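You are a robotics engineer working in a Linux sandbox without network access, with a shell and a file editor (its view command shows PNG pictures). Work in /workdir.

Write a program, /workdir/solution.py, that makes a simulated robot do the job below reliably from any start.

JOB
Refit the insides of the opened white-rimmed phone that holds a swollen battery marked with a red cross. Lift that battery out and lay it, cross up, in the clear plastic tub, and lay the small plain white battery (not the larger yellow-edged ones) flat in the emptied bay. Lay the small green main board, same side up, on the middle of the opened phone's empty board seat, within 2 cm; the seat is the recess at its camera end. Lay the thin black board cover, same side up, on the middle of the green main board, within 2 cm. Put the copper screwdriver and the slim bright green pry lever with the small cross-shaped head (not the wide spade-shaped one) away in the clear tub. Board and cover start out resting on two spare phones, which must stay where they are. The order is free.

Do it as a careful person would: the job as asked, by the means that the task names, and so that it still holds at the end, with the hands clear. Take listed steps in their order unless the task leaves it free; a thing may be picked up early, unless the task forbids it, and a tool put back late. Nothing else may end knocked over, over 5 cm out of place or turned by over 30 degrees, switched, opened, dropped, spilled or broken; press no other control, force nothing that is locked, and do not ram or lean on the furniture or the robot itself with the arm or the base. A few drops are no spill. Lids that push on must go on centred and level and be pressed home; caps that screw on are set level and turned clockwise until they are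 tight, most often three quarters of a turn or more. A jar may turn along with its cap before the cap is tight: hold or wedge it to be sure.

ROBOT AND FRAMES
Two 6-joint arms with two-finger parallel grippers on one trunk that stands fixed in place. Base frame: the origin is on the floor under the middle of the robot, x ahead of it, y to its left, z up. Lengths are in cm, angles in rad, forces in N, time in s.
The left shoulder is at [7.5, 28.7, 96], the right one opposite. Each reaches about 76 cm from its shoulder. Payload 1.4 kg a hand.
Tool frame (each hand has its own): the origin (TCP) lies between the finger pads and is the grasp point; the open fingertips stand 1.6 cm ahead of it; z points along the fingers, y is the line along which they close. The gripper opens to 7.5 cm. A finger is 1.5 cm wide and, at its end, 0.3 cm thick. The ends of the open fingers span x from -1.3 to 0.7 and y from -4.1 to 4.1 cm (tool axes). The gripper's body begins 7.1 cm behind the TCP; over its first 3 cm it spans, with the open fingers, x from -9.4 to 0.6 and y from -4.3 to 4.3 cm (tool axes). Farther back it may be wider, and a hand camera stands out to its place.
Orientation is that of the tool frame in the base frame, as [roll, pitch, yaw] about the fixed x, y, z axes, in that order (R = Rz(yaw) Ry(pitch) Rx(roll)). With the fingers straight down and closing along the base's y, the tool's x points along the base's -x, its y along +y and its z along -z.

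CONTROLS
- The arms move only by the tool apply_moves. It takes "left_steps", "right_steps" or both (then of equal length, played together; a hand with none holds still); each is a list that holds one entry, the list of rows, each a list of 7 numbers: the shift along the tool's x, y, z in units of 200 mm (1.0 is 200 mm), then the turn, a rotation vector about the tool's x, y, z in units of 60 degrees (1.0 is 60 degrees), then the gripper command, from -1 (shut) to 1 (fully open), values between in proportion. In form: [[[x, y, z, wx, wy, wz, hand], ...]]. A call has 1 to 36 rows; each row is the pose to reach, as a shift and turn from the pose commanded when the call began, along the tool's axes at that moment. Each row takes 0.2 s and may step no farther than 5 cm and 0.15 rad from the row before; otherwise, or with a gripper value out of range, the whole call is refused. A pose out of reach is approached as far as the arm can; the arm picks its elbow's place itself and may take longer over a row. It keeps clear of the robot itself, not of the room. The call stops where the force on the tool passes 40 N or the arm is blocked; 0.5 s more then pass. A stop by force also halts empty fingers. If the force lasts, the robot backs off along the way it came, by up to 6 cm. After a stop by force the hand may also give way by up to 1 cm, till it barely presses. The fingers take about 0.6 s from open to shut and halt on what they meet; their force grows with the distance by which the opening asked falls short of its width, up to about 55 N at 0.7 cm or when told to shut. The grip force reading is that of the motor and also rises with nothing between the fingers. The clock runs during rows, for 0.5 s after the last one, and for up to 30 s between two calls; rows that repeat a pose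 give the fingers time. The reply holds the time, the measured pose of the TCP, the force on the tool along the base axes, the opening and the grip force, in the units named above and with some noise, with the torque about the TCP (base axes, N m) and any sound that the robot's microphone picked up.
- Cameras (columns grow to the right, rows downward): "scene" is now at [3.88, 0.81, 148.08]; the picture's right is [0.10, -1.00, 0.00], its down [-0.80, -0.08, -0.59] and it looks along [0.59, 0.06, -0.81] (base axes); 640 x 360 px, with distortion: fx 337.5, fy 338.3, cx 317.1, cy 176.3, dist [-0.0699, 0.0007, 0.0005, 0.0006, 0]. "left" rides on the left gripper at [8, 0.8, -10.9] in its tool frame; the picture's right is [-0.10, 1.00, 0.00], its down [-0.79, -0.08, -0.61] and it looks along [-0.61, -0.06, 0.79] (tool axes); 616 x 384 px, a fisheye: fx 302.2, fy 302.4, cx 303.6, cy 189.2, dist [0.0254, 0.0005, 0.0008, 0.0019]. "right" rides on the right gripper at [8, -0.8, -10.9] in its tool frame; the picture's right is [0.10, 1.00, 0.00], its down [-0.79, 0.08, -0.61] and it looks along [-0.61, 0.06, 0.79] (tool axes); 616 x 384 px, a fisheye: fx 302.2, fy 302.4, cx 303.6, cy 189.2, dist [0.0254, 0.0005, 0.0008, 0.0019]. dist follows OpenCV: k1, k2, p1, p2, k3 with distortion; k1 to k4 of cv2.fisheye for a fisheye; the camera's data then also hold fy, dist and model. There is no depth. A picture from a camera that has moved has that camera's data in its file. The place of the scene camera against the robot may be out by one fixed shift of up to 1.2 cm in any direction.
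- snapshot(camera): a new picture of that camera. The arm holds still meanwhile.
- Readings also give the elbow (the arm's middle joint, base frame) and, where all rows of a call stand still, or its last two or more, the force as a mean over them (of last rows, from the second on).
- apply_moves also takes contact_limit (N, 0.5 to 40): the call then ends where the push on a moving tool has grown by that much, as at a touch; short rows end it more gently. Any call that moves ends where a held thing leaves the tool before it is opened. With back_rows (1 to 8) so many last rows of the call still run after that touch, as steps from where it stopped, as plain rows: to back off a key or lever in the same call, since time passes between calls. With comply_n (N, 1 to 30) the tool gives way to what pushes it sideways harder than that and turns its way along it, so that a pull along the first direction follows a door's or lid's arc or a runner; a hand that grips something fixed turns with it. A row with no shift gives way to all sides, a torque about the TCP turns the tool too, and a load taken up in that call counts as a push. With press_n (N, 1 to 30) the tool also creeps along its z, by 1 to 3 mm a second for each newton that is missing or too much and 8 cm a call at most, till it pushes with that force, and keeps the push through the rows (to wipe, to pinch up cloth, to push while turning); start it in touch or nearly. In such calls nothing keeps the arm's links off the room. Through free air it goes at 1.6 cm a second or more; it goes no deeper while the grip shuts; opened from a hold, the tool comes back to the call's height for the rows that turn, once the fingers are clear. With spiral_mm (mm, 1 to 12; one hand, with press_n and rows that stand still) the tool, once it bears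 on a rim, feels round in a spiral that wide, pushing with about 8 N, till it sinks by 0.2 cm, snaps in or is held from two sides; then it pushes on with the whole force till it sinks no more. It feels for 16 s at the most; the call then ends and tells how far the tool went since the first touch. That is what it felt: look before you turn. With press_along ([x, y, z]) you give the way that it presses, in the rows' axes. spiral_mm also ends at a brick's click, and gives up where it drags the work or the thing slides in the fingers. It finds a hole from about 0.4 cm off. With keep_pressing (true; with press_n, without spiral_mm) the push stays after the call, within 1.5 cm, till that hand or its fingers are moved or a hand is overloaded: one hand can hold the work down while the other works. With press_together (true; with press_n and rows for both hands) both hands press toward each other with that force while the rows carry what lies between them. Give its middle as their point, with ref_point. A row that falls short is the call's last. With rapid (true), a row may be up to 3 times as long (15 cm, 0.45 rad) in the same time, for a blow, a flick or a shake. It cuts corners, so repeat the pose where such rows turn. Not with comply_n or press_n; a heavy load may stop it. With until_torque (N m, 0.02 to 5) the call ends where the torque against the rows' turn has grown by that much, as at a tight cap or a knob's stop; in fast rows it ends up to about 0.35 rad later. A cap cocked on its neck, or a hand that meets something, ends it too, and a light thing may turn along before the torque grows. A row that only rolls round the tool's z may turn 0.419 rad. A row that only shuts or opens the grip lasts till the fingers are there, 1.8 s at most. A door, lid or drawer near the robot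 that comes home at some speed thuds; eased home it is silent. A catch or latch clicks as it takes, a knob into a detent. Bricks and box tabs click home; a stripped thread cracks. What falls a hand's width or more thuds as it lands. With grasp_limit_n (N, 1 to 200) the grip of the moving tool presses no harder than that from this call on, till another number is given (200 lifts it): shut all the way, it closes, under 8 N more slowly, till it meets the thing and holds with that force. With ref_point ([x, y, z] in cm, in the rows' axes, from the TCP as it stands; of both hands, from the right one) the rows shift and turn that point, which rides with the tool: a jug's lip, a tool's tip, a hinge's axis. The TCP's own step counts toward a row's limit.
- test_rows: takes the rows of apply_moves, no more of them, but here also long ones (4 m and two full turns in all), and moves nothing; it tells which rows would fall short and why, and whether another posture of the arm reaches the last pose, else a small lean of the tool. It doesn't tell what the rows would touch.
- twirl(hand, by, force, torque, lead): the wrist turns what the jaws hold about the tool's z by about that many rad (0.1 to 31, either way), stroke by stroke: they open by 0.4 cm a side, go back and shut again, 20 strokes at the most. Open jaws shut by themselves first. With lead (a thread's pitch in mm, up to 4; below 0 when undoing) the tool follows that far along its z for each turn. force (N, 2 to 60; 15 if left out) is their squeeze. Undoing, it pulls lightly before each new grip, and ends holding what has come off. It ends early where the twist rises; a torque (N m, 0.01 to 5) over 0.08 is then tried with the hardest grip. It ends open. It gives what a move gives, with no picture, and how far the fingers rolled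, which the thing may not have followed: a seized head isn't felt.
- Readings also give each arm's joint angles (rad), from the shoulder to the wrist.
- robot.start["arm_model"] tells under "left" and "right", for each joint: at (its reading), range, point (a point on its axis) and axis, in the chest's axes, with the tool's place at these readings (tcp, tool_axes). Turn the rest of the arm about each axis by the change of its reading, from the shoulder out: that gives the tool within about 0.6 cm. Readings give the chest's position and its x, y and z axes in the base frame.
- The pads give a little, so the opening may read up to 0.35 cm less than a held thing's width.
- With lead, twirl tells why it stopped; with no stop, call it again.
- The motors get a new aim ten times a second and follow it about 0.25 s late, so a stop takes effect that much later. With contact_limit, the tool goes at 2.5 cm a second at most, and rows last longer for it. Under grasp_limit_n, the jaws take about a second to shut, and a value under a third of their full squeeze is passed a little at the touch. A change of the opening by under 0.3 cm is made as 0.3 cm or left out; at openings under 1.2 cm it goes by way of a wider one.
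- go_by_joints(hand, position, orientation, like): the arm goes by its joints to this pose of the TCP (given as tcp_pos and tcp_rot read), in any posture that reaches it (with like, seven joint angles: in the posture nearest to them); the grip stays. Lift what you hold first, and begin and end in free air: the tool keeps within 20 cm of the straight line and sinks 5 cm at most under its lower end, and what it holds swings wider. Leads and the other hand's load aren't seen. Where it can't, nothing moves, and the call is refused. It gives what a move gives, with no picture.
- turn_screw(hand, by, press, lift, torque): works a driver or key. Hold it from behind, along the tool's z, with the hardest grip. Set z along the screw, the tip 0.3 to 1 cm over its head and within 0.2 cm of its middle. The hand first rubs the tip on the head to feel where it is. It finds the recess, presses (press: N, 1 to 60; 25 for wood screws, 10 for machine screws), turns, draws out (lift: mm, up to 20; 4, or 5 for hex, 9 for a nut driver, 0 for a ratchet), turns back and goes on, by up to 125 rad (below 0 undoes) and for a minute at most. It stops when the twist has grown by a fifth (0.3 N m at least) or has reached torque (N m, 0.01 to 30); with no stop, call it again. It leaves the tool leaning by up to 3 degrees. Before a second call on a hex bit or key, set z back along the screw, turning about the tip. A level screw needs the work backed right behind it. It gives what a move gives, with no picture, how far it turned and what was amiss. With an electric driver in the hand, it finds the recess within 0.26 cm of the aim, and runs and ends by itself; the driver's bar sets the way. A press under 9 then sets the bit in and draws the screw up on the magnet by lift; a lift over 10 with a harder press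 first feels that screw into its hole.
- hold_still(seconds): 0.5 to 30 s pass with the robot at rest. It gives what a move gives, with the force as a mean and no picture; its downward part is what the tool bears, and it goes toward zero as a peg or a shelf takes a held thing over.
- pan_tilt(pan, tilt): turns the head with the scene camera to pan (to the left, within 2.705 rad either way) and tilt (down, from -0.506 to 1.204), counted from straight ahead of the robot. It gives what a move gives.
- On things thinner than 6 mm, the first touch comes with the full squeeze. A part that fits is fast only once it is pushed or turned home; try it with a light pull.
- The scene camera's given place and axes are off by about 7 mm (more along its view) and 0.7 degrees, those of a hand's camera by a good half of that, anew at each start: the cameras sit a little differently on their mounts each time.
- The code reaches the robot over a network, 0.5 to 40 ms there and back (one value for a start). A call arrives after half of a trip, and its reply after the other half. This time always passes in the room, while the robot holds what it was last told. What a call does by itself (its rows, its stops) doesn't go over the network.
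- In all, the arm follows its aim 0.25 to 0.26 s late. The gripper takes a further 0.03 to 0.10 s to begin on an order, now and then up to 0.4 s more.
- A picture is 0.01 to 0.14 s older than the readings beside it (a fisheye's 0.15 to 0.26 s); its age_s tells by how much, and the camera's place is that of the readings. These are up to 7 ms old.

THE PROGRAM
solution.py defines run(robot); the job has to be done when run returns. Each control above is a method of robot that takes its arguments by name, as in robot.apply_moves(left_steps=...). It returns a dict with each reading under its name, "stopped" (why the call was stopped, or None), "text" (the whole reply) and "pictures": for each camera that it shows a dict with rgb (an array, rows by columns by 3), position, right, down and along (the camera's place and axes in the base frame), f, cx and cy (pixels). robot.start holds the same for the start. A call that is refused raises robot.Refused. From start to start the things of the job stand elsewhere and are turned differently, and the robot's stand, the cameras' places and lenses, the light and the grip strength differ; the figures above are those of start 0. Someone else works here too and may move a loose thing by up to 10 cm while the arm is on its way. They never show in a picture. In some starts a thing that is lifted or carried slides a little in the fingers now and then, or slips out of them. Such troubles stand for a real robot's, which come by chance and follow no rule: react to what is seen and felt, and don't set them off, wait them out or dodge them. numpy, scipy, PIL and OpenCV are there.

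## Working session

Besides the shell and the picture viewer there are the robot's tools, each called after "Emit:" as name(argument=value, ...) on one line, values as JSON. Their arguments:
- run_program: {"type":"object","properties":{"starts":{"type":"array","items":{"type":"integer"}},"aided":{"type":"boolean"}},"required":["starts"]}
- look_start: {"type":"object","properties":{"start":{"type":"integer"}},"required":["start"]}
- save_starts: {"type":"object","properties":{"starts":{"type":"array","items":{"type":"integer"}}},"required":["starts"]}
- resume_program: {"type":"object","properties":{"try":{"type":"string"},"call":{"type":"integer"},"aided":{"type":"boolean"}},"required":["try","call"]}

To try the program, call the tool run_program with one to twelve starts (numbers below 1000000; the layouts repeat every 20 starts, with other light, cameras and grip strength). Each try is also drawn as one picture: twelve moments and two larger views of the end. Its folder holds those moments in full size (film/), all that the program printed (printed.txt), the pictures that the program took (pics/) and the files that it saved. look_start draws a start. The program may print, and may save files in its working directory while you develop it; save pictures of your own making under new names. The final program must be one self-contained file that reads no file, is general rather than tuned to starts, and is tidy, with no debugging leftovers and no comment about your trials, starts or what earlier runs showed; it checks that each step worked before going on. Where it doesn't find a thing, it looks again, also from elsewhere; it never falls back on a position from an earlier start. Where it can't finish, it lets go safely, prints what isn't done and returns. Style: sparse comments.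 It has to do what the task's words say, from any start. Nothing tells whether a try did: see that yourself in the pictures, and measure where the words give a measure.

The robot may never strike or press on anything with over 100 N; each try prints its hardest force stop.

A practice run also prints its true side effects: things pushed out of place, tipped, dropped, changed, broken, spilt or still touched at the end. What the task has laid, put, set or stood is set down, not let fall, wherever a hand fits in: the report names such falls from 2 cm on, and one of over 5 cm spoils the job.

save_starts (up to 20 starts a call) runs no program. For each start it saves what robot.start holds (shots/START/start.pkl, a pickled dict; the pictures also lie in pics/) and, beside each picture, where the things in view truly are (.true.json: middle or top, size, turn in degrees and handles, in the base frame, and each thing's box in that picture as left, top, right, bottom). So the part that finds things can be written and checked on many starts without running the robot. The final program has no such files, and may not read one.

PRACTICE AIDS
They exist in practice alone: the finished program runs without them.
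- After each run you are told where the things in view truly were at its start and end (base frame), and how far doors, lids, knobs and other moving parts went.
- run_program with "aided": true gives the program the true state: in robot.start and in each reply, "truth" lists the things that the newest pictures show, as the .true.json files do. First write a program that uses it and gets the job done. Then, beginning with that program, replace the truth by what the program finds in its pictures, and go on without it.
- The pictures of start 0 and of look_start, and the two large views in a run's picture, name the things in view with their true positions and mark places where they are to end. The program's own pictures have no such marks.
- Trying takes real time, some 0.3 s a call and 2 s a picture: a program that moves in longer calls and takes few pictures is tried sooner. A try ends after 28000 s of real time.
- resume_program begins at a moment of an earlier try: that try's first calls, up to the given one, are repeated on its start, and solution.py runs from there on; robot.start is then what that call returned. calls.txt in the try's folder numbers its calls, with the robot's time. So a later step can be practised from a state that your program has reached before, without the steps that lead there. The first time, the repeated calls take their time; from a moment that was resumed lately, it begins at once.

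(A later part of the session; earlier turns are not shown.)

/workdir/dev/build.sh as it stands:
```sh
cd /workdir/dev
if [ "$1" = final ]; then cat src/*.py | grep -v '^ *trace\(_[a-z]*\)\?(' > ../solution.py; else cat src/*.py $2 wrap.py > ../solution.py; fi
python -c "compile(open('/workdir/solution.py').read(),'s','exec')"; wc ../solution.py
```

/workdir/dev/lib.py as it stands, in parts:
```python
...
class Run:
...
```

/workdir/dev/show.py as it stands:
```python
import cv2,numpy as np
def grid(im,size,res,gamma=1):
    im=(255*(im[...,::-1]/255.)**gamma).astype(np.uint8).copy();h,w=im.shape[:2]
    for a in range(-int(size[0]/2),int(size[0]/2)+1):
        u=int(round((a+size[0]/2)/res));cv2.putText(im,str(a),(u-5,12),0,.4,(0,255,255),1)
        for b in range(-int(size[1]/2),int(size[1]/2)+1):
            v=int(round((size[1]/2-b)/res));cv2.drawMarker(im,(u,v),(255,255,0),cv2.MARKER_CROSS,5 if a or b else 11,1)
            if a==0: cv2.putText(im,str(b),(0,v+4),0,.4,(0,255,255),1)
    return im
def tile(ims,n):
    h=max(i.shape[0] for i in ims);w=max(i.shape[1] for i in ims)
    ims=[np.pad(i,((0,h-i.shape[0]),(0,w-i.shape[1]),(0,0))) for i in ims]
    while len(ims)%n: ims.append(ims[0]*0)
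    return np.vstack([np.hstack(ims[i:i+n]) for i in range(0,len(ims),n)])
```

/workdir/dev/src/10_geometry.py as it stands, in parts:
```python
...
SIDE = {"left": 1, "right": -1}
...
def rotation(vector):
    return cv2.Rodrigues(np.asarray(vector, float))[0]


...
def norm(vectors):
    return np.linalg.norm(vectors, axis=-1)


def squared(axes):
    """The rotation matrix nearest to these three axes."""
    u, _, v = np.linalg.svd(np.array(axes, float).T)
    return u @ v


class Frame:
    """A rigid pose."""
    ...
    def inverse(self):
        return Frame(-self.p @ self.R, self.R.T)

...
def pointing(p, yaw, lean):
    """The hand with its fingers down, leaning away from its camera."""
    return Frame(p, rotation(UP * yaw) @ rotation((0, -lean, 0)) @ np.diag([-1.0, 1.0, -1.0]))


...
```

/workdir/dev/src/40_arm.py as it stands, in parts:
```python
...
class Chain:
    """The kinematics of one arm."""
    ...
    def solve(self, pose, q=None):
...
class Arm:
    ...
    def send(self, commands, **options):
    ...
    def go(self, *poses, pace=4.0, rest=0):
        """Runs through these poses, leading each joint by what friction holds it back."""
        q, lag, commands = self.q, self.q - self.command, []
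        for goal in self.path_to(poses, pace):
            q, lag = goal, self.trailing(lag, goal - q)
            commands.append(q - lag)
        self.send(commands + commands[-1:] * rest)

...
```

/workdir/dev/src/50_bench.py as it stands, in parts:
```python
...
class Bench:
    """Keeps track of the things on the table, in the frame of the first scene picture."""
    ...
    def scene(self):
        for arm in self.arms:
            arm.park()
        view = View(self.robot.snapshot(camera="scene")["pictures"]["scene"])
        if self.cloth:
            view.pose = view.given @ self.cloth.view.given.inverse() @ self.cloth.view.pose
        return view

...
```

View /tmp/a.png

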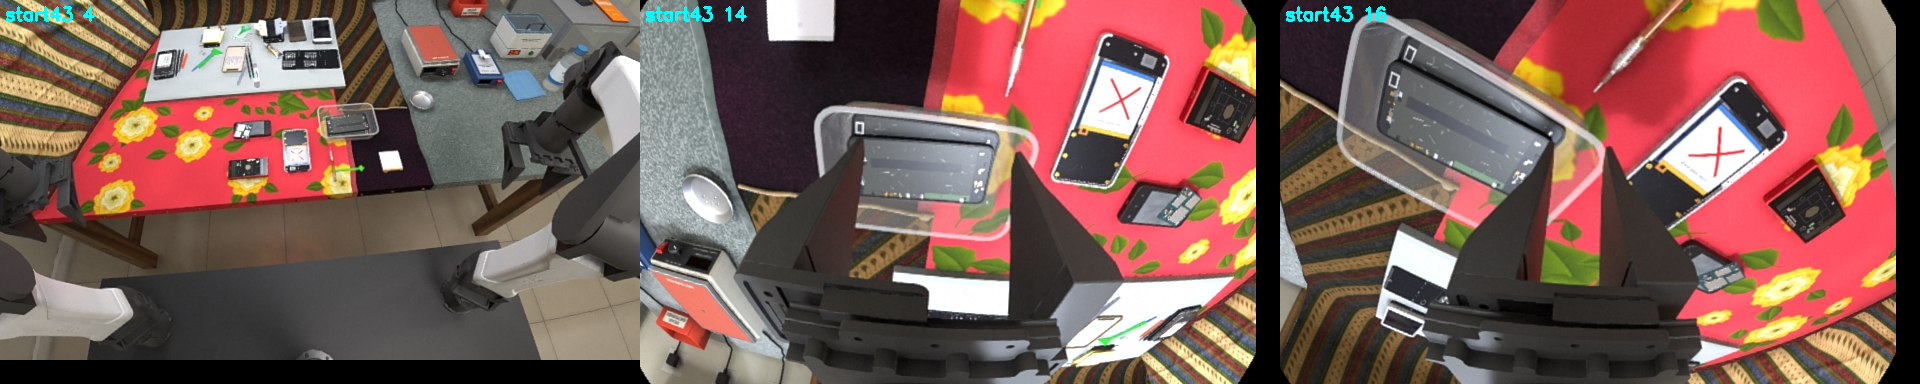

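View /workdir/runs/015_start43/film.png

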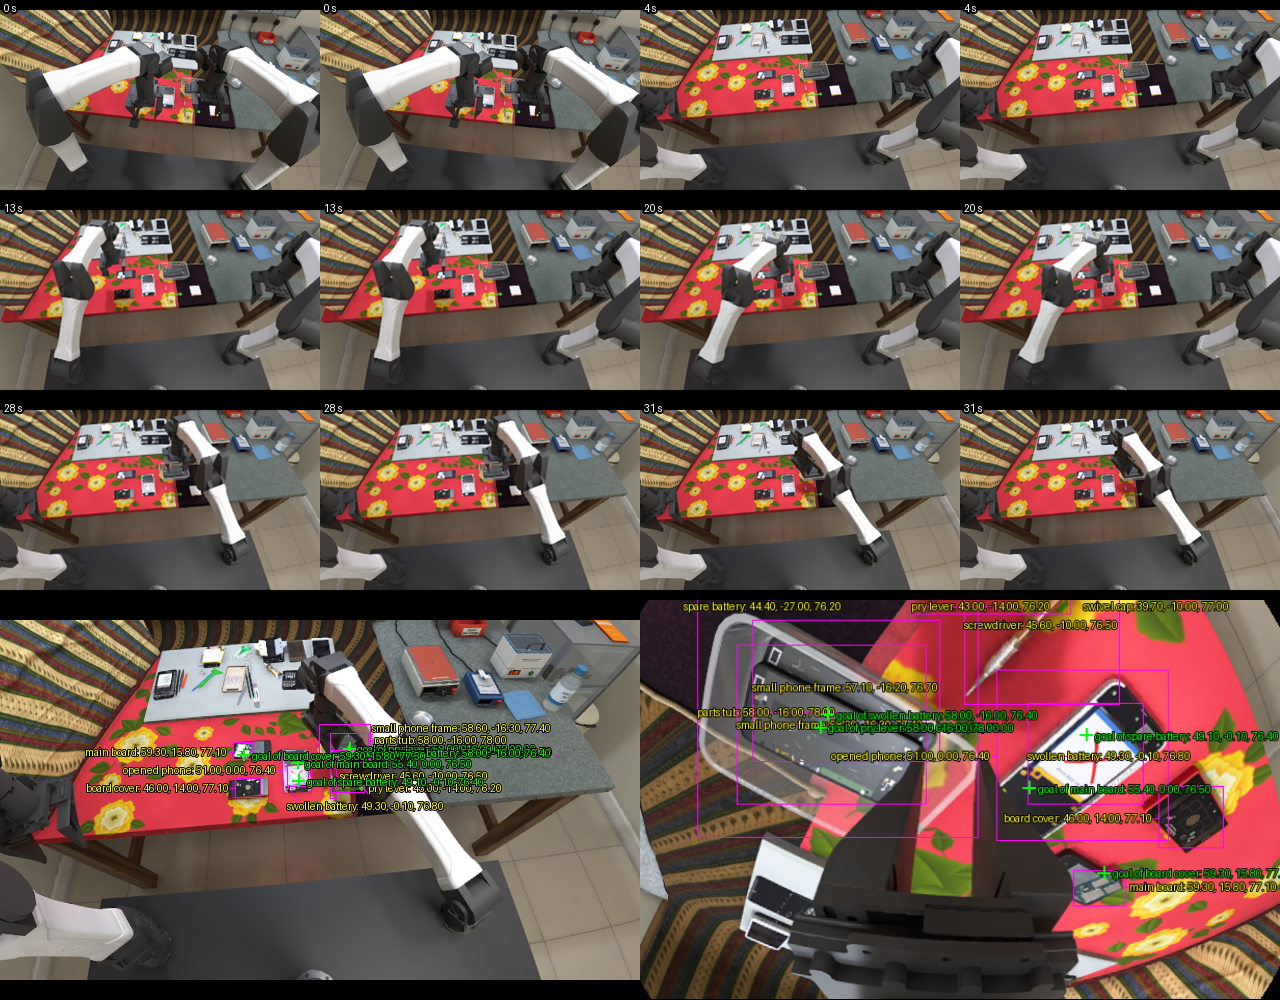

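```bash
cd /workdir/dev; cat > lag.py <<'E'
from lib import *
import gc
for d in sorted(glob.glob('/workdir/runs/01[3-9]_*')):
    try: L=pickle.load(open(d+'/log.pkl','rb'))
    except Exception as e: continue
    out=[]
    for i,(n,kw,r) in enumerate(L):
        if n!='apply_moves': continue
        s='left' if 'left_steps' in kw else 'right'
        m=norm(np.array(r[s+'_moment']))
        if m>0.45: out.append((i,s[0],round(m,2),np.array(r[s+'_joint angles'])[[1,3,4,5,6]],round(r[s+'_tcp_pos'][2],1)))
    p=L[0][2]['pictures']['right'];t=Frame(L[0][2]['right_tcp_pos'],Rotation.from_euler('xyz',L[0][2]['right_tcp_rot']).as_matrix())
    print(d[-12:],t.inverse()(p['position']),out[:3]);del L;gc.collect()
E
python lag.py | cut -c1-330
```

```text
s/013_start0 [  8.04  -0.77 -10.91] []
/013_start13 [  8.03  -0.79 -10.88] []
/013_start14 [  8.02  -0.78 -10.92] []
/013_start16 [  8.01  -0.82 -10.88] []
s/013_start2 [  7.79  -0.75 -10.64] []
/013_start21 [  8.    -0.78 -10.87] [(147, 'r', np.float64(0.51), array([ 0.31,  2.39,  0.44,  1.59, -1.62]), 77.6)]
s/013_start3 [  8.02  -0.83 -10.93] []
s/013_start9 [  8.    -0.82 -10.9 ] []
/014_start40 [  8.02  -0.76 -10.9 ] []
/014_start41 [  8.    -0.73 -10.92] []
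/014_start44 [  8.04  -0.78 -10.88] [(11, 'l', np.float64(0.47), array([1.09, 0.56, 1.38, 1.57, 0.53]), 87.6)]
/014_start45 [  7.98  -0.81 -10.89] []
/014_start46 [  8.    -0.76 -10.9 ] []
/014_start47 [  8.02  -0.77 -10.92] []
/014_start48 [  7.97  -0.79 -10.89] []
/014_start49 [  8.04  -0.74 -10.9 ] []
/014_start50 [  7.96  -0.74 -10.86] []
/014_start54 [  7.99  -0.77 -10.92] []
/015_start42 [  7.98  -0.77 -10.91] []
/015_start43 [  8.03  -0.76 -10.9 ] [(15, 'r', np.float64(1.05), array([ 1.2 ,  0.47,  1.33,  1.57, -0.06]), 84.6)]
/015_start51 [  7.95  -0.82 -10.9 ] [(193, 'r', np.float64(0.83), array([1.14, 0.47, 1.29, 1.58, 0.27]), 87.7)]
/015_start52 [  8.03  -0.76 -10.89] []
/015_start53 [  8.04  -0.8  -10.9 ] []
/015_start55 [  7.95  -0.8  -10.88] []
/015_start56 [  8.01  -0.76 -10.9 ] [(11, 'l', np.float64(0.71), array([1.12, 0.54, 1.32, 1.57, 0.62]), 87.1), (152, 'r', np.float64(0.77), array([1.11, 0.52, 1.36, 1.56, 0.65]), 87.8)]
/015_start57 [  8.    -0.82 -10.91] []
/015_start58 [  8.04  -0.81 -10.91] []
/015_start59 [  8.    -0.73 -10.88] []
```

```bash
cd /workdir/dev; cat > lag.py <<'E'
from lib import *
import gc
rows=[]
for d in sorted(glob.glob('/workdir/runs/01[3-9]_*')):
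    try: L=pickle.load(open(d+'/log.pkl','rb'))
    except Exception as e: continue
    st=L[0][2];ch={s:Chain(st['arm_model'][s],Frame(st['chest position'],squared(st['chest axes']))) for s in SIDE};cmd={}
    for i,(n,kw,r) in enumerate(L):
        if n=='go_by_joints': cmd[kw['hand']]=Frame(kw['position'],Rotation.from_euler('xyz',kw['orientation']).as_matrix())
        if n!='apply_moves': continue
        s='left' if 'left_steps' in kw else 'right'
        rr=np.array(kw[s+'_steps'][0]);row=rr[-1];cmd[s]=cmd[s]@Frame(row[:3]*20,rotation(row[3:6]*np.pi/3))
        me=Frame(r[s+'_tcp_pos'],Rotation.from_euler('xyz',r[s+'_tcp_rot']).as_matrix())
        if r['stopped']: cmd[s]=me
        q=np.array(r[s+'_joint angles'])[ch[s].used];qc=ch[s].solve(cmd[s],q)
        if qc is None: continue
        rows.append((d[-12:],i,s,q,qc,norm(np.array(r[s+'_moment'])),me.p,len(rr)))
    del L;gc.collect()
pickle.dump(rows,open('/tmp/lag.pkl','wb'))
for r in rows:
    if abs(r[3]-r[4]).max()>0.045: print(r[0],r[1],r[2][0],r[3],r[4],round(r[5],2),r[6],r[7])
print('high q4')
for r in sorted(rows,key=lambda r:-r[4][3])[:30]: print(r[0],r[1],r[2][0],r[3],r[4],round(r[5],2),r[6],r[7])
print(ch['right'].low,ch['right'].high)
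E
python lag.py | cut -c1-200|head -80
```

```text
s/013_start0 11 l [0.52 1.13 0.53 1.08 1.55 0.53] [0.52 1.09 0.58 1.06 1.55 0.53] 0.06 [53.89 -0.37 87.52] 2
/013_start13 25 r [0.51 0.79 1.53 0.83 1.6  0.45] [0.51 0.83 1.55 0.77 1.6  0.45] 0.26 [39.11 -9.91 78.25] 11
/013_start13 27 r [0.51 0.79 1.53 0.83 1.61 0.45] [0.51 0.83 1.55 0.77 1.6  0.45] 0.34 [ 39.1  -10.06  78.24] 3
/013_start13 28 r [0.51 0.79 1.53 0.83 1.61 0.45] [0.51 0.83 1.55 0.77 1.6  0.45] 0.36 [ 39.1  -10.06  78.24] 3
/013_start13 170 r [0.04 0.35 2.33 0.46 1.59 1.58] [0.05 0.41 2.35 0.4  1.61 1.59] 0.26 [ 32.83 -24.78  77.25] 9
/013_start13 172 r [0.04 0.36 2.33 0.47 1.59 1.58] [0.05 0.41 2.35 0.4  1.61 1.59] 0.1 [ 32.98 -24.72  77.27] 3
/013_start13 173 r [0.04 0.36 2.33 0.47 1.59 1.58] [0.05 0.41 2.35 0.4  1.61 1.59] 0.12 [ 32.98 -24.72  77.27] 3
/013_start13 264 l [0.85 1.07 0.66 1.08 1.94 0.79] [0.85 1.09 0.61 1.11 1.94 0.79] 0.11 [44.96 -9.45 87.09] 5
/013_start14 25 r [0.43 0.84 1.42 0.58 1.67 0.41] [0.43 0.89 1.43 0.53 1.67 0.41] 0.17 [49.21 -9.93 78.3 ] 11
/013_start14 27 r [0.43 0.85 1.42 0.56 1.67 0.41] [0.43 0.89 1.43 0.53 1.67 0.41] 0.13 [49.56 -9.68 78.24] 3
/013_start14 28 r [0.43 0.85 1.42 0.56 1.67 0.41] [0.43 0.89 1.43 0.53 1.67 0.41] 0.12 [49.56 -9.68 78.24] 3
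/013_start16 9 l [0.58 1.22 0.52 1.28 1.57 0.58] [0.58 1.24 0.5  1.33 1.57 0.59] 0.34 [47.4  -0.21 82.57] 17
/013_start16 194 r [-0.14  0.48  2.11  0.48  1.57  1.43] [-0.14  0.52  2.12  0.44  1.58  1.43] 0.3 [ 39.4  -30.5   77.71] 7
/013_start16 196 r [-0.14  0.48  2.11  0.48  1.57  1.43] [-0.14  0.52  2.12  0.44  1.58  1.43] 0.25 [ 39.33 -30.51  77.73] 3
s/013_start2 25 r [0.68 0.96 1.2  0.94 1.55 0.69] [0.68 1.   1.23 0.89 1.54 0.7 ] 0.33 [38.75  0.67 78.4 ] 10
s/013_start2 27 r [0.68 0.96 1.21 0.94 1.55 0.69] [0.68 1.   1.23 0.89 1.54 0.7 ] 0.37 [38.71  0.56 78.38] 3
s/013_start2 28 r [0.68 0.96 1.21 0.94 1.55 0.69] [0.68 1.   1.23 0.89 1.54 0.7 ] 0.33 [38.71  0.56 78.38] 3
s/013_start2 73 r [ 0.65  0.51  2.06  0.55  1.55 -0.89] [ 0.65  0.55  2.08  0.49  1.55 -0.9 ] 0.2 [ 32.53 -13.84  77.48] 8
s/013_start2 75 r [ 0.65  0.51  2.06  0.54  1.56 -0.9 ] [ 0.65  0.55  2.08  0.49  1.55 -0.9 ] 0.1 [ 32.62 -13.76  77.49] 3
s/013_start2 76 r [ 0.65  0.51  2.06  0.54  1.56 -0.9 ] [ 0.65  0.55  2.08  0.49  1.55 -0.9 ] 0.1 [ 32.62 -13.76  77.49] 3
s/013_start2 96 r [-0.32  0.37  2.29  0.45  1.57  0.23] [-0.32  0.41  2.31  0.4   1.58  0.23] 0.15 [ 29.44 -36.67  77.47] 7
s/013_start2 98 r [-0.32  0.37  2.29  0.46  1.57  0.24] [-0.32  0.41  2.31  0.4   1.58  0.23] 0.05 [ 29.48 -36.64  77.47] 3
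s/013_start2 99 r [-0.32  0.37  2.29  0.46  1.57  0.24] [-0.32  0.41  2.31  0.4   1.58  0.23] 0.08 [ 29.48 -36.64  77.47] 3
/013_start21 17 r [0.73 1.22 0.54 1.38 1.57 0.73] [0.74 1.26 0.48 1.42 1.57 0.74] 0.03 [40.19  4.9  82.57] 19
/013_start21 27 r [0.76 1.16 0.81 1.16 1.57 0.69] [0.77 1.2  0.82 1.11 1.58 0.7 ] 0.3 [38.85  5.36 78.56] 11
/013_start21 29 r [0.77 1.16 0.8  1.16 1.58 0.69] [0.77 1.2  0.82 1.11 1.58 0.7 ] 0.17 [38.88  5.3  78.47] 3
/013_start21 30 r [0.77 1.16 0.8  1.16 1.58 0.69] [0.77 1.2  0.82 1.11 1.58 0.7 ] 0.18 [38.88  5.3  78.47] 3
/013_start21 120 r [ 0.78  0.61  1.87  0.65  1.58 -0.84] [ 0.77  0.65  1.88  0.6   1.59 -0.85] 0.13 [32.79 -8.62 77.75] 3
/013_start21 121 r [ 0.78  0.61  1.87  0.65  1.58 -0.84] [ 0.77  0.65  1.88  0.6   1.59 -0.85] 0.14 [32.79 -8.63 77.75] 3
s/013_start3 82 r [0.24 0.62 1.9  0.52 1.43 1.85] [0.25 0.67 1.91 0.47 1.45 1.87] 0.2 [ 43.15 -14.05  77.96] 9
s/013_start9 134 r [ 0.74  0.9   1.35  0.98  1.57 -0.84] [ 0.74  0.94  1.36  0.93  1.56 -0.84] 0.1 [38.35 -5.   78.11] 10
s/013_start9 136 r [ 0.74  0.9   1.34  0.98  1.57 -0.84] [ 0.74  0.94  1.36  0.93  1.56 -0.84] 0.15 [38.28 -4.97 78.11] 3
s/013_start9 137 r [ 0.74  0.9   1.34  0.98  1.57 -0.84] [ 0.74  0.94  1.36  0.93  1.56 -0.84] 0.14 [38.28 -4.97 78.11] 3
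s/013_start9 150 r [ 0.61  1.33  0.45  1.28  1.7  -0.69] [ 0.62  1.29  0.51  1.26  1.7  -0.7 ] 0.12 [51.03 -4.39 79.57] 4
s/013_start9 155 r [ 0.61  1.32  0.45  1.3   1.69 -0.69] [ 0.62  1.26  0.53  1.25  1.7  -0.7 ] 0.08 [50.56 -4.48 79.67] 4
/014_start41 27 r [0.76 1.17 0.8  1.16 1.58 0.69] [0.76 1.2  0.82 1.11 1.57 0.69] 0.29 [38.89  5.33 78.52] 3
/014_start41 28 r [0.76 1.17 0.8  1.16 1.58 0.69] [0.76 1.2  0.82 1.11 1.57 0.69] 0.3 [38.89  5.33 78.52] 3
/014_start41 103 r [-0.38  0.46  2.15  0.53  1.59  0.76] [-0.38  0.49  2.17  0.48  1.6   0.77] 0.32 [ 32.99 -38.02  77.42] 7
/014_start41 105 r [-0.39  0.46  2.15  0.53  1.59  0.77] [-0.38  0.49  2.17  0.48  1.6   0.77] 0.03 [ 33.04 -38.02  77.41] 3
/014_start41 106 r [-0.39  0.46  2.15  0.53  1.59  0.77] [-0.38  0.49  2.17  0.48  1.6   0.77] 0.04 [ 33.04 -38.02  77.41] 3
/014_start44 11 l [0.53 1.09 0.56 1.38 1.57 0.53] [0.53 1.11 0.52 1.47 1.57 0.53] 0.47 [47.24  3.42 87.6 ] 3
/014_start44 32 r [0.74 1.1  0.92 0.92 1.78 0.68] [0.74 1.13 0.95 0.87 1.79 0.68] 0.13 [44.57  4.55 78.41] 11
/014_start45 136 r [ 0.6   0.81  1.52  0.76  1.6  -1.78] [ 0.6   0.83  1.55  0.72  1.59 -1.78] 0.24 [45.82 -8.55 77.96] 8
/014_start45 138 r [ 0.6   0.81  1.52  0.77  1.6  -1.78] [ 0.6   0.83  1.55  0.72  1.59 -1.78] 0.27 [45.7  -8.66 77.97] 3
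/014_start46 17 r [0.55 1.2  0.56 1.18 1.56 0.55] [0.55 1.23 0.52 1.2  1.56 0.55] 0.02 [49.94 -0.42 82.64] 14
/014_start47 29 r [0.76 1.12 0.9  1.09 1.53 0.73] [0.76 1.16 0.92 1.04 1.52 0.72] 0.27 [38.47  5.69 78.47] 3
/014_start47 30 r [0.76 1.12 0.9  1.09 1.53 0.73] [0.76 1.16 0.92 1.04 1.52 0.72] 0.23 [38.51  5.7  78.41] 3
/014_start47 100 r [ 0.36  0.34  2.35  0.42  1.54 -0.91] [ 0.35  0.37  2.37  0.38  1.53 -0.91] 0.17 [ 30.24 -24.11  77.3 ] 6
/014_start47 102 r [ 0.36  0.34  2.35  0.43  1.54 -0.91] [ 0.35  0.37  2.37  0.38  1.53 -0.91] 0.18 [ 30.26 -24.1   77.3 ] 3
/014_start47 103 r [ 0.36  0.34  2.35  0.43  1.54 -0.91] [ 0.35  0.37  2.37  0.38  1.53 -0.91] 0.16 [ 30.26 -24.1   77.3 ] 3
/014_start48 26 r [0.63 1.18 0.78 1.15 1.58 0.64] [0.63 1.22 0.79 1.11 1.58 0.64] 0.19 [43.95  0.65 78.34] 11
/014_start48 28 r [0.63 1.19 0.77 1.16 1.58 0.64] [0.63 1.22 0.79 1.11 1.58 0.64] 0.24 [43.95  0.51 78.23] 3
/014_start48 29 r [0.63 1.19 0.77 1.16 1.58 0.64] [0.63 1.22 0.79 1.11 1.58 0.64] 0.23 [43.95  0.51 78.23] 3
/014_start49 30 r [0.85 1.16 0.81 0.89 1.94 0.75] [0.84 1.21 0.81 0.86 1.93 0.75] 0.22 [44.52  8.77 78.53] 11
/014_start49 32 r [0.84 1.16 0.81 0.87 1.93 0.75] [0.84 1.21 0.81 0.86 1.93 0.75] 0.16 [44.9   9.17 78.46] 3
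/014_start49 33 r [0.84 1.16 0.81 0.87 1.93 0.75] [0.84 1.21 0.81 0.86 1.93 0.75] 0.12 [44.9   9.17 78.45] 3
/014_start49 209 l [0.45 0.89 1.34 0.83 1.58 0.49] [0.46 0.93 1.35 0.78 1.58 0.49] 0.28 [44.39  9.1  78.1 ] 10
/014_start49 211 l [0.45 0.89 1.33 0.83 1.58 0.49] [0.46 0.93 1.35 0.78 1.58 0.49] 0.18 [44.45  9.19 78.07] 3
/014_start49 212 l [0.45 0.89 1.33 0.83 1.58 0.49] [0.46 0.93 1.35 0.78 1.58 0.49] 0.18 [44.45  9.19 78.07] 3
/014_start49 263 l [ 0.14  1.15  0.63  1.29  1.58 -0.41] [ 0.14  1.16  0.57  1.32  1.58 -0.41] 0.03 [54.74 24.98 83.31] 16
/014_start49 315 r [0.42 1.29 0.45 1.26 1.56 0.41] [0.43 1.23 0.5  1.23 1.56 0.41] 0.1 [52.42 -7.24 80.59] 31
/014_start54 25 r [0.43 0.84 1.42 0.58 1.67 0.41] [0.43 0.89 1.43 0.54 1.66 0.41] 0.26 [49.27 -9.89 78.27] 11
/014_start54 27 r [0.43 0.85 1.42 0.55 1.67 0.41] [0.43 0.89 1.43 0.54 1.66 0.41] 0.18 [49.69 -9.86 78.12] 3
/014_start54 28 r [0.43 0.85 1.42 0.55 1.67 0.41] [0.43 0.89 1.43 0.54 1.66 0.41] 0.17 [49.7  -9.85 78.12] 3
/015_start42 25 r [0.68 0.95 1.21 0.94 1.55 0.69] [0.68 1.   1.23 0.89 1.56 0.69] 0.32 [38.82  0.64 78.4 ] 11
/015_start42 27 r [0.68 0.96 1.21 0.94 1.56 0.69] [0.68 1.   1.23 0.89 1.56 0.69] 0.29 [38.8   0.47 78.38] 3
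/015_start42 28 r [0.68 0.96 1.21 0.94 1.56 0.69] [0.68 1.   1.23 0.89 1.56 0.69] 0.3 [38.8   0.47 78.38] 3
/015_start42 127 r [-0.32  0.36  2.3   0.45  1.57  0.23] [-0.33  0.41  2.31  0.4   1.57  0.23] 0.18 [ 29.41 -36.75  77.47] 7
/015_start42 129 r [-0.32  0.37  2.29  0.46  1.57  0.23] [-0.33  0.41  2.31  0.4   1.57  0.23] 0.09 [ 29.45 -36.77  77.48] 3
/015_start42 130 r [-0.32  0.37  2.29  0.46  1.57  0.23] [-0.33  0.41  2.31  0.4   1.57  0.23] 0.14 [ 29.45 -36.77  77.48] 3
/015_start42 143 r [-0.32  0.38  2.29  0.46  1.57  0.23] [-0.32  0.42  2.3   0.4   1.57  0.23] 0.13 [ 29.61 -36.72  77.47] 7
/015_start42 145 r [-0.32  0.38  2.29  0.46  1.57  0.23] [-0.32  0.42  2.3   0.4   1.57  0.23] 0.04 [ 29.65 -36.67  77.45] 3
/015_start42 146 r [-0.32  0.38  2.29  0.46  1.57  0.23] [-0.32  0.42  2.3   0.4   1.57  0.23] 0.07 [ 29.65 -36.67  77.45] 3
/015_start43 15 r [ 0.43  1.2   0.47  1.33  1.57 -0.06] [ 0.44  1.21  0.47  1.47  1.58 -0.07] 1.05 [52.17 -9.06 84.62] 10
/015_start51 33 r [0.64 1.14 0.84 1.07 1.58 0.63] [0.65 1.17 0.88 1.02 1.58 0.63] 0.37 [43.95  1.54 78.44] 10
/015_start51 189 r [0.29 1.2  0.52 1.3  1.58 0.28] [0.29 1.23 0.49 1.35 1.58 0.28] 0.34 [ 54.   -14.78  83.17] 30
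/015_start51 193 r [0.28 1.14 0.47 1.29 1.58 0.27] [0.29 1.15 0.47 1.41 1.58 0.28] 0.83 [ 55.89 -14.45  87.73] 2
/015_start52 25 r [0.82 1.   1.13 1.04 1.55 0.79] [0.82 1.04 1.15 0.98 1.56 0.8 ] 0.27 [33.85  4.87 78.6 ] 11
/015_start52 27 r [0.82 1.   1.13 1.04 1.56 0.8 ] [0.82 1.04 1.15 0.98 1.56 0.8 ] 0.32 [33.91  4.84 78.55] 3
/015_start52 28 r [0.82 1.   1.13 1.04 1.56 0.8 ] [0.82 1.04 1.15 0.98 1.56 0.8 ] 0.29 [33.9   4.84 78.55] 3
```

```bash
cd /workdir/dev; python - <<'E'
from lib import *
R=Run('015_start43')
for i in (13,15):
    r=R.L[i][2];t=Frame(r['right_tcp_pos'],Rotation.from_euler('xyz',r['right_tcp_rot']).as_matrix())
    p=R.L[i+1][2]['pictures']['right'];print(t.inverse()(p['position']),p['position'],p.get('age_s'), list(r['pictures']) if 'pictures' in r else None)
rows=pickle.load(open('/tmp/lag.pkl','rb'))
for r in sorted(rows,key=lambda r:-r[4][3])[:45]: print(r[0],r[1],r[2][0],r[3],r[4],round(r[5],2),r[6],r[7])
print()
for r in rows:
    if r[4][3]-r[3][3]>0.035: print(r[0],r[1],r[2][0],r[3],r[4],round(r[5],2),r[6],r[7])
m=R.L[0][2]['arm_model']['right'];print(m['range']);print(m['point'],m['tcp'])
E
```

```text
[  8.02  -0.79 -10.9 ] [ 42.11 -15.55  99.05] 0.208 []
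[  7.98  -0.77 -10.9 ] [ 44.18 -14.15  94.28] 0.224 []
/015_start56 152 r [0.63 1.11 0.52 1.36 1.56 0.65] [0.63 1.15 0.47 1.48 1.57 0.64] 0.77 [45.27  2.19 87.8 ] 5
/015_start43 15 r [ 0.43  1.2   0.47  1.33  1.57 -0.06] [ 0.44  1.21  0.47  1.47  1.58 -0.07] 1.05 [52.17 -9.06 84.62] 10
s/013_start9 13 r [0.52 1.02 0.67 1.46 1.57 0.52] [0.52 1.04 0.64 1.47 1.57 0.52] 0.04 [44.65 -5.47 89.  ] 30
/014_start44 11 l [0.53 1.09 0.56 1.38 1.57 0.53] [0.53 1.11 0.52 1.47 1.57 0.53] 0.47 [47.24  3.42 87.6 ] 3
s/013_start3 5 l [0.31 1.06 0.59 1.46 1.57 0.32] [0.32 1.07 0.57 1.47 1.56 0.32] 0.12 [49.9  14.33 88.82] 28
/014_start50 145 r [0.6  1.12 0.53 1.45 1.52 0.58] [0.6  1.11 0.51 1.46 1.51 0.57] 0.09 [43.58 -0.08 87.5 ] 2
/015_start58 338 l [0.07 1.15 0.6  1.45 1.82 1.71] [0.06 1.17 0.59 1.45 1.83 1.71] 0.01 [56.26 26.64 83.57] 33
/015_start59 151 l [0.74 1.14 0.48 1.44 1.71 0.77] [0.74 1.15 0.47 1.45 1.71 0.77] 0.04 [41.89 -4.1  87.2 ] 5
s/013_start9 68 r [0.65 1.08 0.7  1.45 1.57 0.62] [0.64 1.09 0.7  1.45 1.57 0.62] 0.03 [40.15 -0.85 85.62] 3
/015_start55 13 r [0.39 1.09 0.54 1.45 1.57 0.4 ] [0.4  1.09 0.53 1.45 1.56 0.4 ] 0.05 [ 49.5  -10.08  88.74] 30
/013_start21 217 l [0.51 1.05 0.69 1.42 1.54 0.55] [0.51 1.06 0.65 1.45 1.54 0.55] 0.06 [44.65  5.33 86.99] 5
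s/013_start9 83 r [0.65 1.08 0.7  1.45 1.56 0.62] [0.64 1.09 0.7  1.45 1.57 0.62] 0.03 [40.13 -0.88 85.59] 4
s/013_start9 114 r [0.65 1.07 0.72 1.44 1.57 0.62] [0.64 1.08 0.71 1.45 1.57 0.62] 0.06 [40.11 -0.97 85.63] 4
s/013_start9 127 r [0.65 1.06 0.73 1.43 1.56 0.62] [0.64 1.08 0.71 1.44 1.56 0.62] 0.02 [40.11 -0.88 85.76] 4
/015_start58 13 r [0.51 1.02 0.65 1.43 1.57 0.51] [0.51 1.05 0.62 1.44 1.56 0.52] 0.06 [45.69 -5.38 89.04] 30
s/013_start9 101 r [0.64 1.06 0.73 1.43 1.56 0.61] [0.64 1.07 0.71 1.44 1.56 0.61] 0.05 [40.23 -1.03 85.74] 3
/013_start21 167 r [0.76 1.12 0.52 1.45 1.57 0.7 ] [0.76 1.09 0.54 1.44 1.56 0.7 ] 0.08 [39.14  5.57 87.56] 2
/015_start55 144 r [0.52 1.06 0.63 1.42 1.55 0.52] [0.52 1.08 0.61 1.44 1.55 0.52] 0.06 [45.6  -4.57 87.88] 4
/015_start56 11 l [0.62 1.12 0.54 1.32 1.57 0.62] [0.62 1.12 0.5  1.43 1.56 0.62] 0.71 [46.12 -1.78 87.07] 2
s/013_start3 13 r [0.29 1.02 0.67 1.41 1.57 0.29] [0.29 1.03 0.65 1.43 1.57 0.29] 0.14 [ 50.26 -15.57  88.87] 27
/014_start47 119 r [0.75 1.09 0.59 1.42 1.51 0.74] [0.75 1.07 0.58 1.43 1.5  0.74] 0.04 [38.54  5.76 87.74] 2
/015_start55 5 l [0.2  0.98 0.74 1.42 1.57 0.21] [0.21 0.99 0.73 1.43 1.57 0.21] 0.05 [49.75 20.06 88.9 ] 26
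/015_start55 15 r [0.52 1.18 0.5  1.42 1.57 0.02] [0.53 1.2  0.48 1.43 1.58 0.02] 0.06 [47.64 -6.01 85.09] 9
/015_start58 388 l [0.31 1.03 0.73 1.42 1.61 0.29] [0.31 1.02 0.72 1.42 1.61 0.29] 0.09 [48.46 15.72 86.82] 3
/014_start41 172 r [0.76 1.22 0.49 1.44 1.57 0.69] [0.76 1.21 0.52 1.42 1.57 0.69] 0.03 [38.92  5.46 83.36] 5
/014_start41 173 r [0.76 1.22 0.5  1.43 1.57 0.69] [0.76 1.21 0.52 1.42 1.57 0.69] 0.06 [38.85  5.32 83.16] 3
/013_start21 37 r [0.68 1.04 0.67 1.42 1.58 0.16] [0.68 1.05 0.67 1.42 1.58 0.16] 0.11 [41.12 -0.62 88.04] 3
/014_start49 13 r [0.53 0.97 0.74 1.42 1.56 0.53] [0.53 0.98 0.75 1.42 1.57 0.53] 0.06 [43.95 -5.18 89.42] 29
/013_start21 17 r [0.73 1.22 0.54 1.38 1.57 0.73] [0.74 1.26 0.48 1.42 1.57 0.74] 0.03 [40.19  4.9  82.57] 19
/014_start48 209 r [0.27 1.14 0.48 1.42 1.57 0.29] [0.27 1.12 0.49 1.42 1.57 0.29] 0.1 [ 52.94 -15.53  87.54] 2
/015_start43 7 l [ 0.41  1.14  0.59  1.41  1.57 -0.09] [ 0.42  1.15  0.58  1.42  1.58 -0.09] 0.09 [48.91 11.52 84.93] 9
/014_start45 7 l [ 0.43  1.13  0.6   1.4   1.57 -0.07] [ 0.43  1.15  0.58  1.41  1.58 -0.07] 0.06 [48.63 10.76 85.08] 10
/014_start48 145 r [0.62 1.09 0.58 1.41 1.57 0.65] [0.62 1.07 0.58 1.41 1.57 0.65] 0.06 [43.78  0.31 87.38] 3
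/015_start43 13 r [0.3  1.04 0.62 1.39 1.57 0.31] [0.31 1.05 0.6  1.41 1.56 0.31] 0.11 [ 51.   -14.49  88.87] 28
/015_start57 13 r [0.3  0.98 0.72 1.4  1.57 0.3 ] [0.31 1.01 0.69 1.41 1.56 0.31] 0.09 [ 49.38 -15.14  89.08] 27
/015_start57 5 l [0.3  1.01 0.69 1.4  1.57 0.31] [0.31 1.01 0.69 1.41 1.57 0.31] 0.13 [49.66 14.91 88.81] 27
/015_start51 193 r [0.28 1.14 0.47 1.29 1.58 0.27] [0.29 1.15 0.47 1.41 1.58 0.28] 0.83 [ 55.89 -14.45  87.73] 2
s/013_start9 67 r [0.65 1.06 0.77 1.41 1.56 0.61] [0.65 1.04 0.77 1.4  1.57 0.62] 0.05 [39.78 -1.01 84.86] 5
/013_start16 227 r [0.63 1.08 0.58 1.38 1.56 0.66] [0.63 1.09 0.54 1.4  1.56 0.66] 0.11 [44.02  1.22 87.93] 2
s/013_start9 113 r [0.65 1.05 0.79 1.4  1.56 0.61] [0.65 1.03 0.78 1.4  1.56 0.61] 0.09 [39.59 -1.28 84.83] 6
s/013_start9 82 r [0.65 1.05 0.78 1.4  1.56 0.61] [0.65 1.03 0.78 1.4  1.56 0.61] 0.03 [39.79 -0.99 84.9 ] 6
/015_start56 17 r [0.6  1.22 0.55 1.35 1.57 0.6 ] [0.6  1.24 0.52 1.4  1.57 0.6 ] 0.26 [45.07 -0.29 82.24] 18
/014_start47 17 r [0.74 1.22 0.54 1.38 1.57 0.74] [0.74 1.24 0.52 1.4  1.57 0.74] 0.06 [40.05  4.83 82.2 ] 18
/014_start46 5 l [0.31 0.99 0.71 1.4  1.57 0.31] [0.31 0.99 0.73 1.39 1.56 0.31] 0.05 [49.27 14.77 88.98] 27
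/015_start58 11 l [0.42 1.02 0.73 1.4  1.57 0.42] [0.42 1.01 0.74 1.39 1.57 0.42] 0.1 [46.77  9.77 87.37] 3

/013_start16 9 l [0.58 1.22 0.52 1.28 1.57 0.58] [0.58 1.24 0.5  1.33 1.57 0.59] 0.34 [47.4  -0.21 82.57] 17
/014_start44 11 l [0.53 1.09 0.56 1.38 1.57 0.53] [0.53 1.11 0.52 1.47 1.57 0.53] 0.47 [47.24  3.42 87.6 ] 3
/014_start46 111 r [0.17 1.06 1.01 0.76 1.6  1.72] [0.17 1.08 1.   0.8  1.61 1.72] 0.06 [ 61.79 -16.49  79.41] 4
/014_start49 131 r [0.4  1.06 1.03 0.83 1.67 1.92] [0.41 1.08 1.02 0.86 1.66 1.91] 0.1 [56.84 -5.7  78.71] 3
/015_start43 15 r [ 0.43  1.2   0.47  1.33  1.57 -0.06] [ 0.44  1.21  0.47  1.47  1.58 -0.07] 1.05 [52.17 -9.06 84.62] 10
/015_start51 189 r [0.29 1.2  0.52 1.3  1.58 0.28] [0.29 1.23 0.49 1.35 1.58 0.28] 0.34 [ 54.   -14.78  83.17] 30
/015_start51 193 r [0.28 1.14 0.47 1.29 1.58 0.27] [0.29 1.15 0.47 1.41 1.58 0.28] 0.83 [ 55.89 -14.45  87.73] 2
/015_start56 11 l [0.62 1.12 0.54 1.32 1.57 0.62] [0.62 1.12 0.5  1.43 1.56 0.62] 0.71 [46.12 -1.78 87.07] 2
/015_start56 17 r [0.6  1.22 0.55 1.35 1.57 0.6 ] [0.6  1.24 0.52 1.4  1.57 0.6 ] 0.26 [45.07 -0.29 82.24] 18
/015_start56 152 r [0.63 1.11 0.52 1.36 1.56 0.65] [0.63 1.15 0.47 1.48 1.57 0.64] 0.77 [45.27  2.19 87.8 ] 5
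/015_start57 107 r [ 0.38  0.94  1.38  0.26  1.83 -1.25] [ 0.38  0.95  1.37  0.3   1.82 -1.25] 0.11 [ 61.32 -17.04  79.47] 4
/015_start57 108 r [ 0.37  0.95  1.38  0.26  1.83 -1.25] [ 0.37  0.95  1.37  0.3   1.82 -1.25] 0.07 [ 61.34 -17.16  79.46] 4
[[-2.58309, 3.01942], [-1.53589, 2.05949], [0.0, 0.0], [0.03491, 3.05433], [-1.53589, 1.53589], [0.03491, 3.10669], [-2.05949, 2.05949]]
[[6.0, -30.0, -4.09], [7.75, -29.03, 0.0], [7.75, -29.03, 0.0], [12.45, -26.43, 25.85], [34.49, -14.24, 27.24], [38.01, -12.29, 19.88], [34.57, -14.16, 16.31]] [30.23, -14.02, 3.19]
```

```bash
cd /workdir/dev; cat exp3.py | head -20; cat > exp4.py <<'E'


def run(robot):
    b = Bench(robot)
    b.scene()
    l, r = b.arms
    r.go(pointing((48, -14, 90), 0, 0.1), rest=2)
    p = pointing((30, 14, 104), -1.2, 1.0)
    l.go(p, rest=2)
    def to(q):
        q = np.array(q); n = int(abs(q - r.command).max() / 0.04) + 1
        r.send(list(np.linspace(r.command, q, n + 1)[1:]) + [q] * 3)
        print(q, r.q, robot.log[-1][2]['right_moment'])
    for q in ([0.44,1.21,0.47,1.2,1.58,-0.07],[0.44,1.21,0.47,1.35,1.58,-0.07],[0.44,1.21,0.47,1.42,1.58,-0.07]):
        to(q)
    robot.snapshot(camera='left')
    for q in ([0.44,1.0,0.47,1.42,1.58,-0.07],[0.44,1.0,0.6,1.42,1.58,-0.07],[0.44,0.9,0.8,1.42,1.58,-0.07],[0.44,0.9,0.8,1.5,1.58,-0.07],[0.44,1.1,0.47,1.3,1.58,1.2],[0.44,1.1,0.47,1.45,1.58,1.2]):
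        to(q)
    robot.snapshot(camera='left')
E
sh build.sh dev exp4.py
```

```text
def _exp(self):
    b = self.bench; b.scene(); arm = b.arms[1]; D = []
    S = Arm.SLACK
    for p in ((44, -2, 84), (38, -5, 84)):
        P = pointing(p, 0, 0); arm.go(P); g = arm.joints_for(P)
        for tag, slack, gain, keep, rows in (('keep', S, 4, 1, 1), ('less', S, 4, 0, 1), ('half', S * (.8, .8, .3, .5, 1, 1), 3, 0, 1), ('slow', S * (.8, .8, .3, .5, 1, 1), 3, 0, 4), ('integ', 0, 0, 2, 1)):
            bias = np.zeros(6)
            for k in range(40):
                if k % 10 == 0:
                    arm.go(P.shifted((0.5, -0.5, 1.5))); arm.go(P); bias = np.zeros(6)
                lag = arm.q - arm.command + bias * (keep == 0); e = g - arm.q
                if keep == 2: c = arm.command + 0.8 * e
                elif keep == 1: c = g - np.clip(lag - gain * e, np.minimum(lag, -slack), np.maximum(lag, slack))
                else:
                    bias = bias + e / (k % 10 + 3); c = g + bias - np.clip(lag - gain * e, -slack, slack)
                c0 = arm.command
                try: arm.send([c0 + (c - c0) * (i + 1) / rows for i in range(rows)] + [c] * 3)
                except Failed: arm.parked = False; arm.park(); arm.go(P); continue
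                m = miss(arm.pose, P) * DEG
 1610  9405 77041 ../solution.py
```

Emit:
run_program(starts=[43], aided=true)

```text
start 43: the program ran to its end; ended at 37 s after 16 calls; force stops 0; side effects: none; picture: runs/016_start43/film.png
truly, at the start (base frame, cm): screwdriver middle [45.6, -10.0, 76.5], turned -92.0 degrees; parts tub middle [58.0, -16.0, 78.0], turned -90.0 degrees; pry lever middle [43.0, -14.0, 76.2], turned 0.0 degrees; swollen battery middle [49.3, -0.1, 76.8], turned -90.0 degrees; parts tub top [58.0, -16.0, 76.4], turned -90.0 degrees; spare battery middle [44.4, -27.0, 76.2], turned 90.0 degrees; battery bay top [49.1, -0.1, 76.4], turned -90.0 degrees; main board middle [59.3, 15.8, 77.1], turned 165.0 degrees; board cover seat top [55.4, 0.0, 76.5], turned -90.0 degrees; board cover middle [46.0, 14.0, 77.1], turned -90.0 degrees; speaker module middle [44.7, 0.0, 76.6], turned -90.0 degrees; phone middle [46.0, 14.0, 76.5], turned 0.0 degrees; opened phone middle [51.0, 0.0, 76.4], turned -90.0 degrees; small phone frame middle [57.1, -16.2, 76.7], turned -2.0 degrees; small phone frame middle [58.6, -16.3, 77.4], turned 3.0 degrees; small phone middle [60.0, 13.0, 76.5], turned 0.0 degrees
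truly, at the end (base frame, cm): screwdriver middle [45.6, -10.0, 76.5], turned -92.0 degrees; parts tub middle [58.0, -16.0, 78.0], turned -90.0 degrees; pry lever middle [43.0, -14.0, 76.2], turned 0.0 degrees; swollen battery middle [49.3, -0.1, 76.8], turned -90.0 degrees; parts tub top [58.0, -16.0, 76.4], turned -90.0 degrees; spare battery middle [44.4, -27.0, 76.2], turned 90.0 degrees; battery bay top [49.1, -0.1, 76.4], turned -90.0 degrees; main board middle [59.3, 15.8, 77.1], turned 165.0 degrees; board cover seat top [55.4, 0.0, 76.5], turned -90.0 degrees; board cover middle [46.0, 14.0, 77.1], turned -90.0 degrees; opened phone middle [51.0, 0.0, 76.4], turned -90.0 degrees; speaker module middle [44.7, 0.0, 76.6], turned -90.0 degrees; small phone frame middle [57.1, -16.2, 76.7], turned -2.0 degrees; small phone frame middle [58.6, -16.3, 77.4], turned 3.0 degrees; swivel cap middle [39.7, -10.0, 77.0], turned to 0.0 degrees (shut 0.0, open 360.0); small phone middle [60.0, 13.0, 76.5], turned 0.0 degrees
truly, parts that move: swivel cap turns from 0 (shut) to 360 (open) degrees: 0 at the start, 0 to 0 on the way, 0 at the end
[ 0.44  1.21  0.47  1.2   1.58 -0.07] [ 0.44  1.18  0.52  1.17  1.58 -0.06] [0.03, -0.04, -0.04]
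[ 0.44  1.21  0.47  1.35  1.58 -0.07] [ 0.44  1.21  0.5   1.33  1.58 -0.07] [-0.02, 0.08, -0.02]
[ 0.44  1.21  0.47  1.42  1.58 -0.07] [ 0.44  1.2   0.5   1.35  1.58 -0.07] [0.14, -0.41, 0.01]
[ 0.44  1.    0.47  1.42  1.58 -0.07] [ 0.44  1.02  0.48  1.36  1.58 -0.07] [0.12, -0.32, -0.02]
[ 0.44  1.    0.6   1.42  1.58 -0.07] [ 0.44  1.01  0.59  1.4   1.58 -0.07] [0.07, -0.13, -0.04]
[ 0.44  0.9   0.8   1.42  1.58 -0.07] [ 0.44  0.91  0.81  1.41  1.58 -0.07] [-0.03, 0.04, 0.02]
[ 0.44  0.9   0.8   1.5   1.58 -0.07] [ 0.44  0.91  0.81  1.45  1.58 -0.07] [0.13, -0.2, 0.01]
[0.44 1.1  0.47 1.3  1.58 1.2 ] [0.44 1.1  0.48 1.3  1.58 1.19] [-0.02, -0.01, 0.0]
[0.44 1.1  0.47 1.45 1.58 1.2 ] [0.44 1.09 0.45 1.33 1.58 1.2 ] [0.41, -0.9, 0.03]
```

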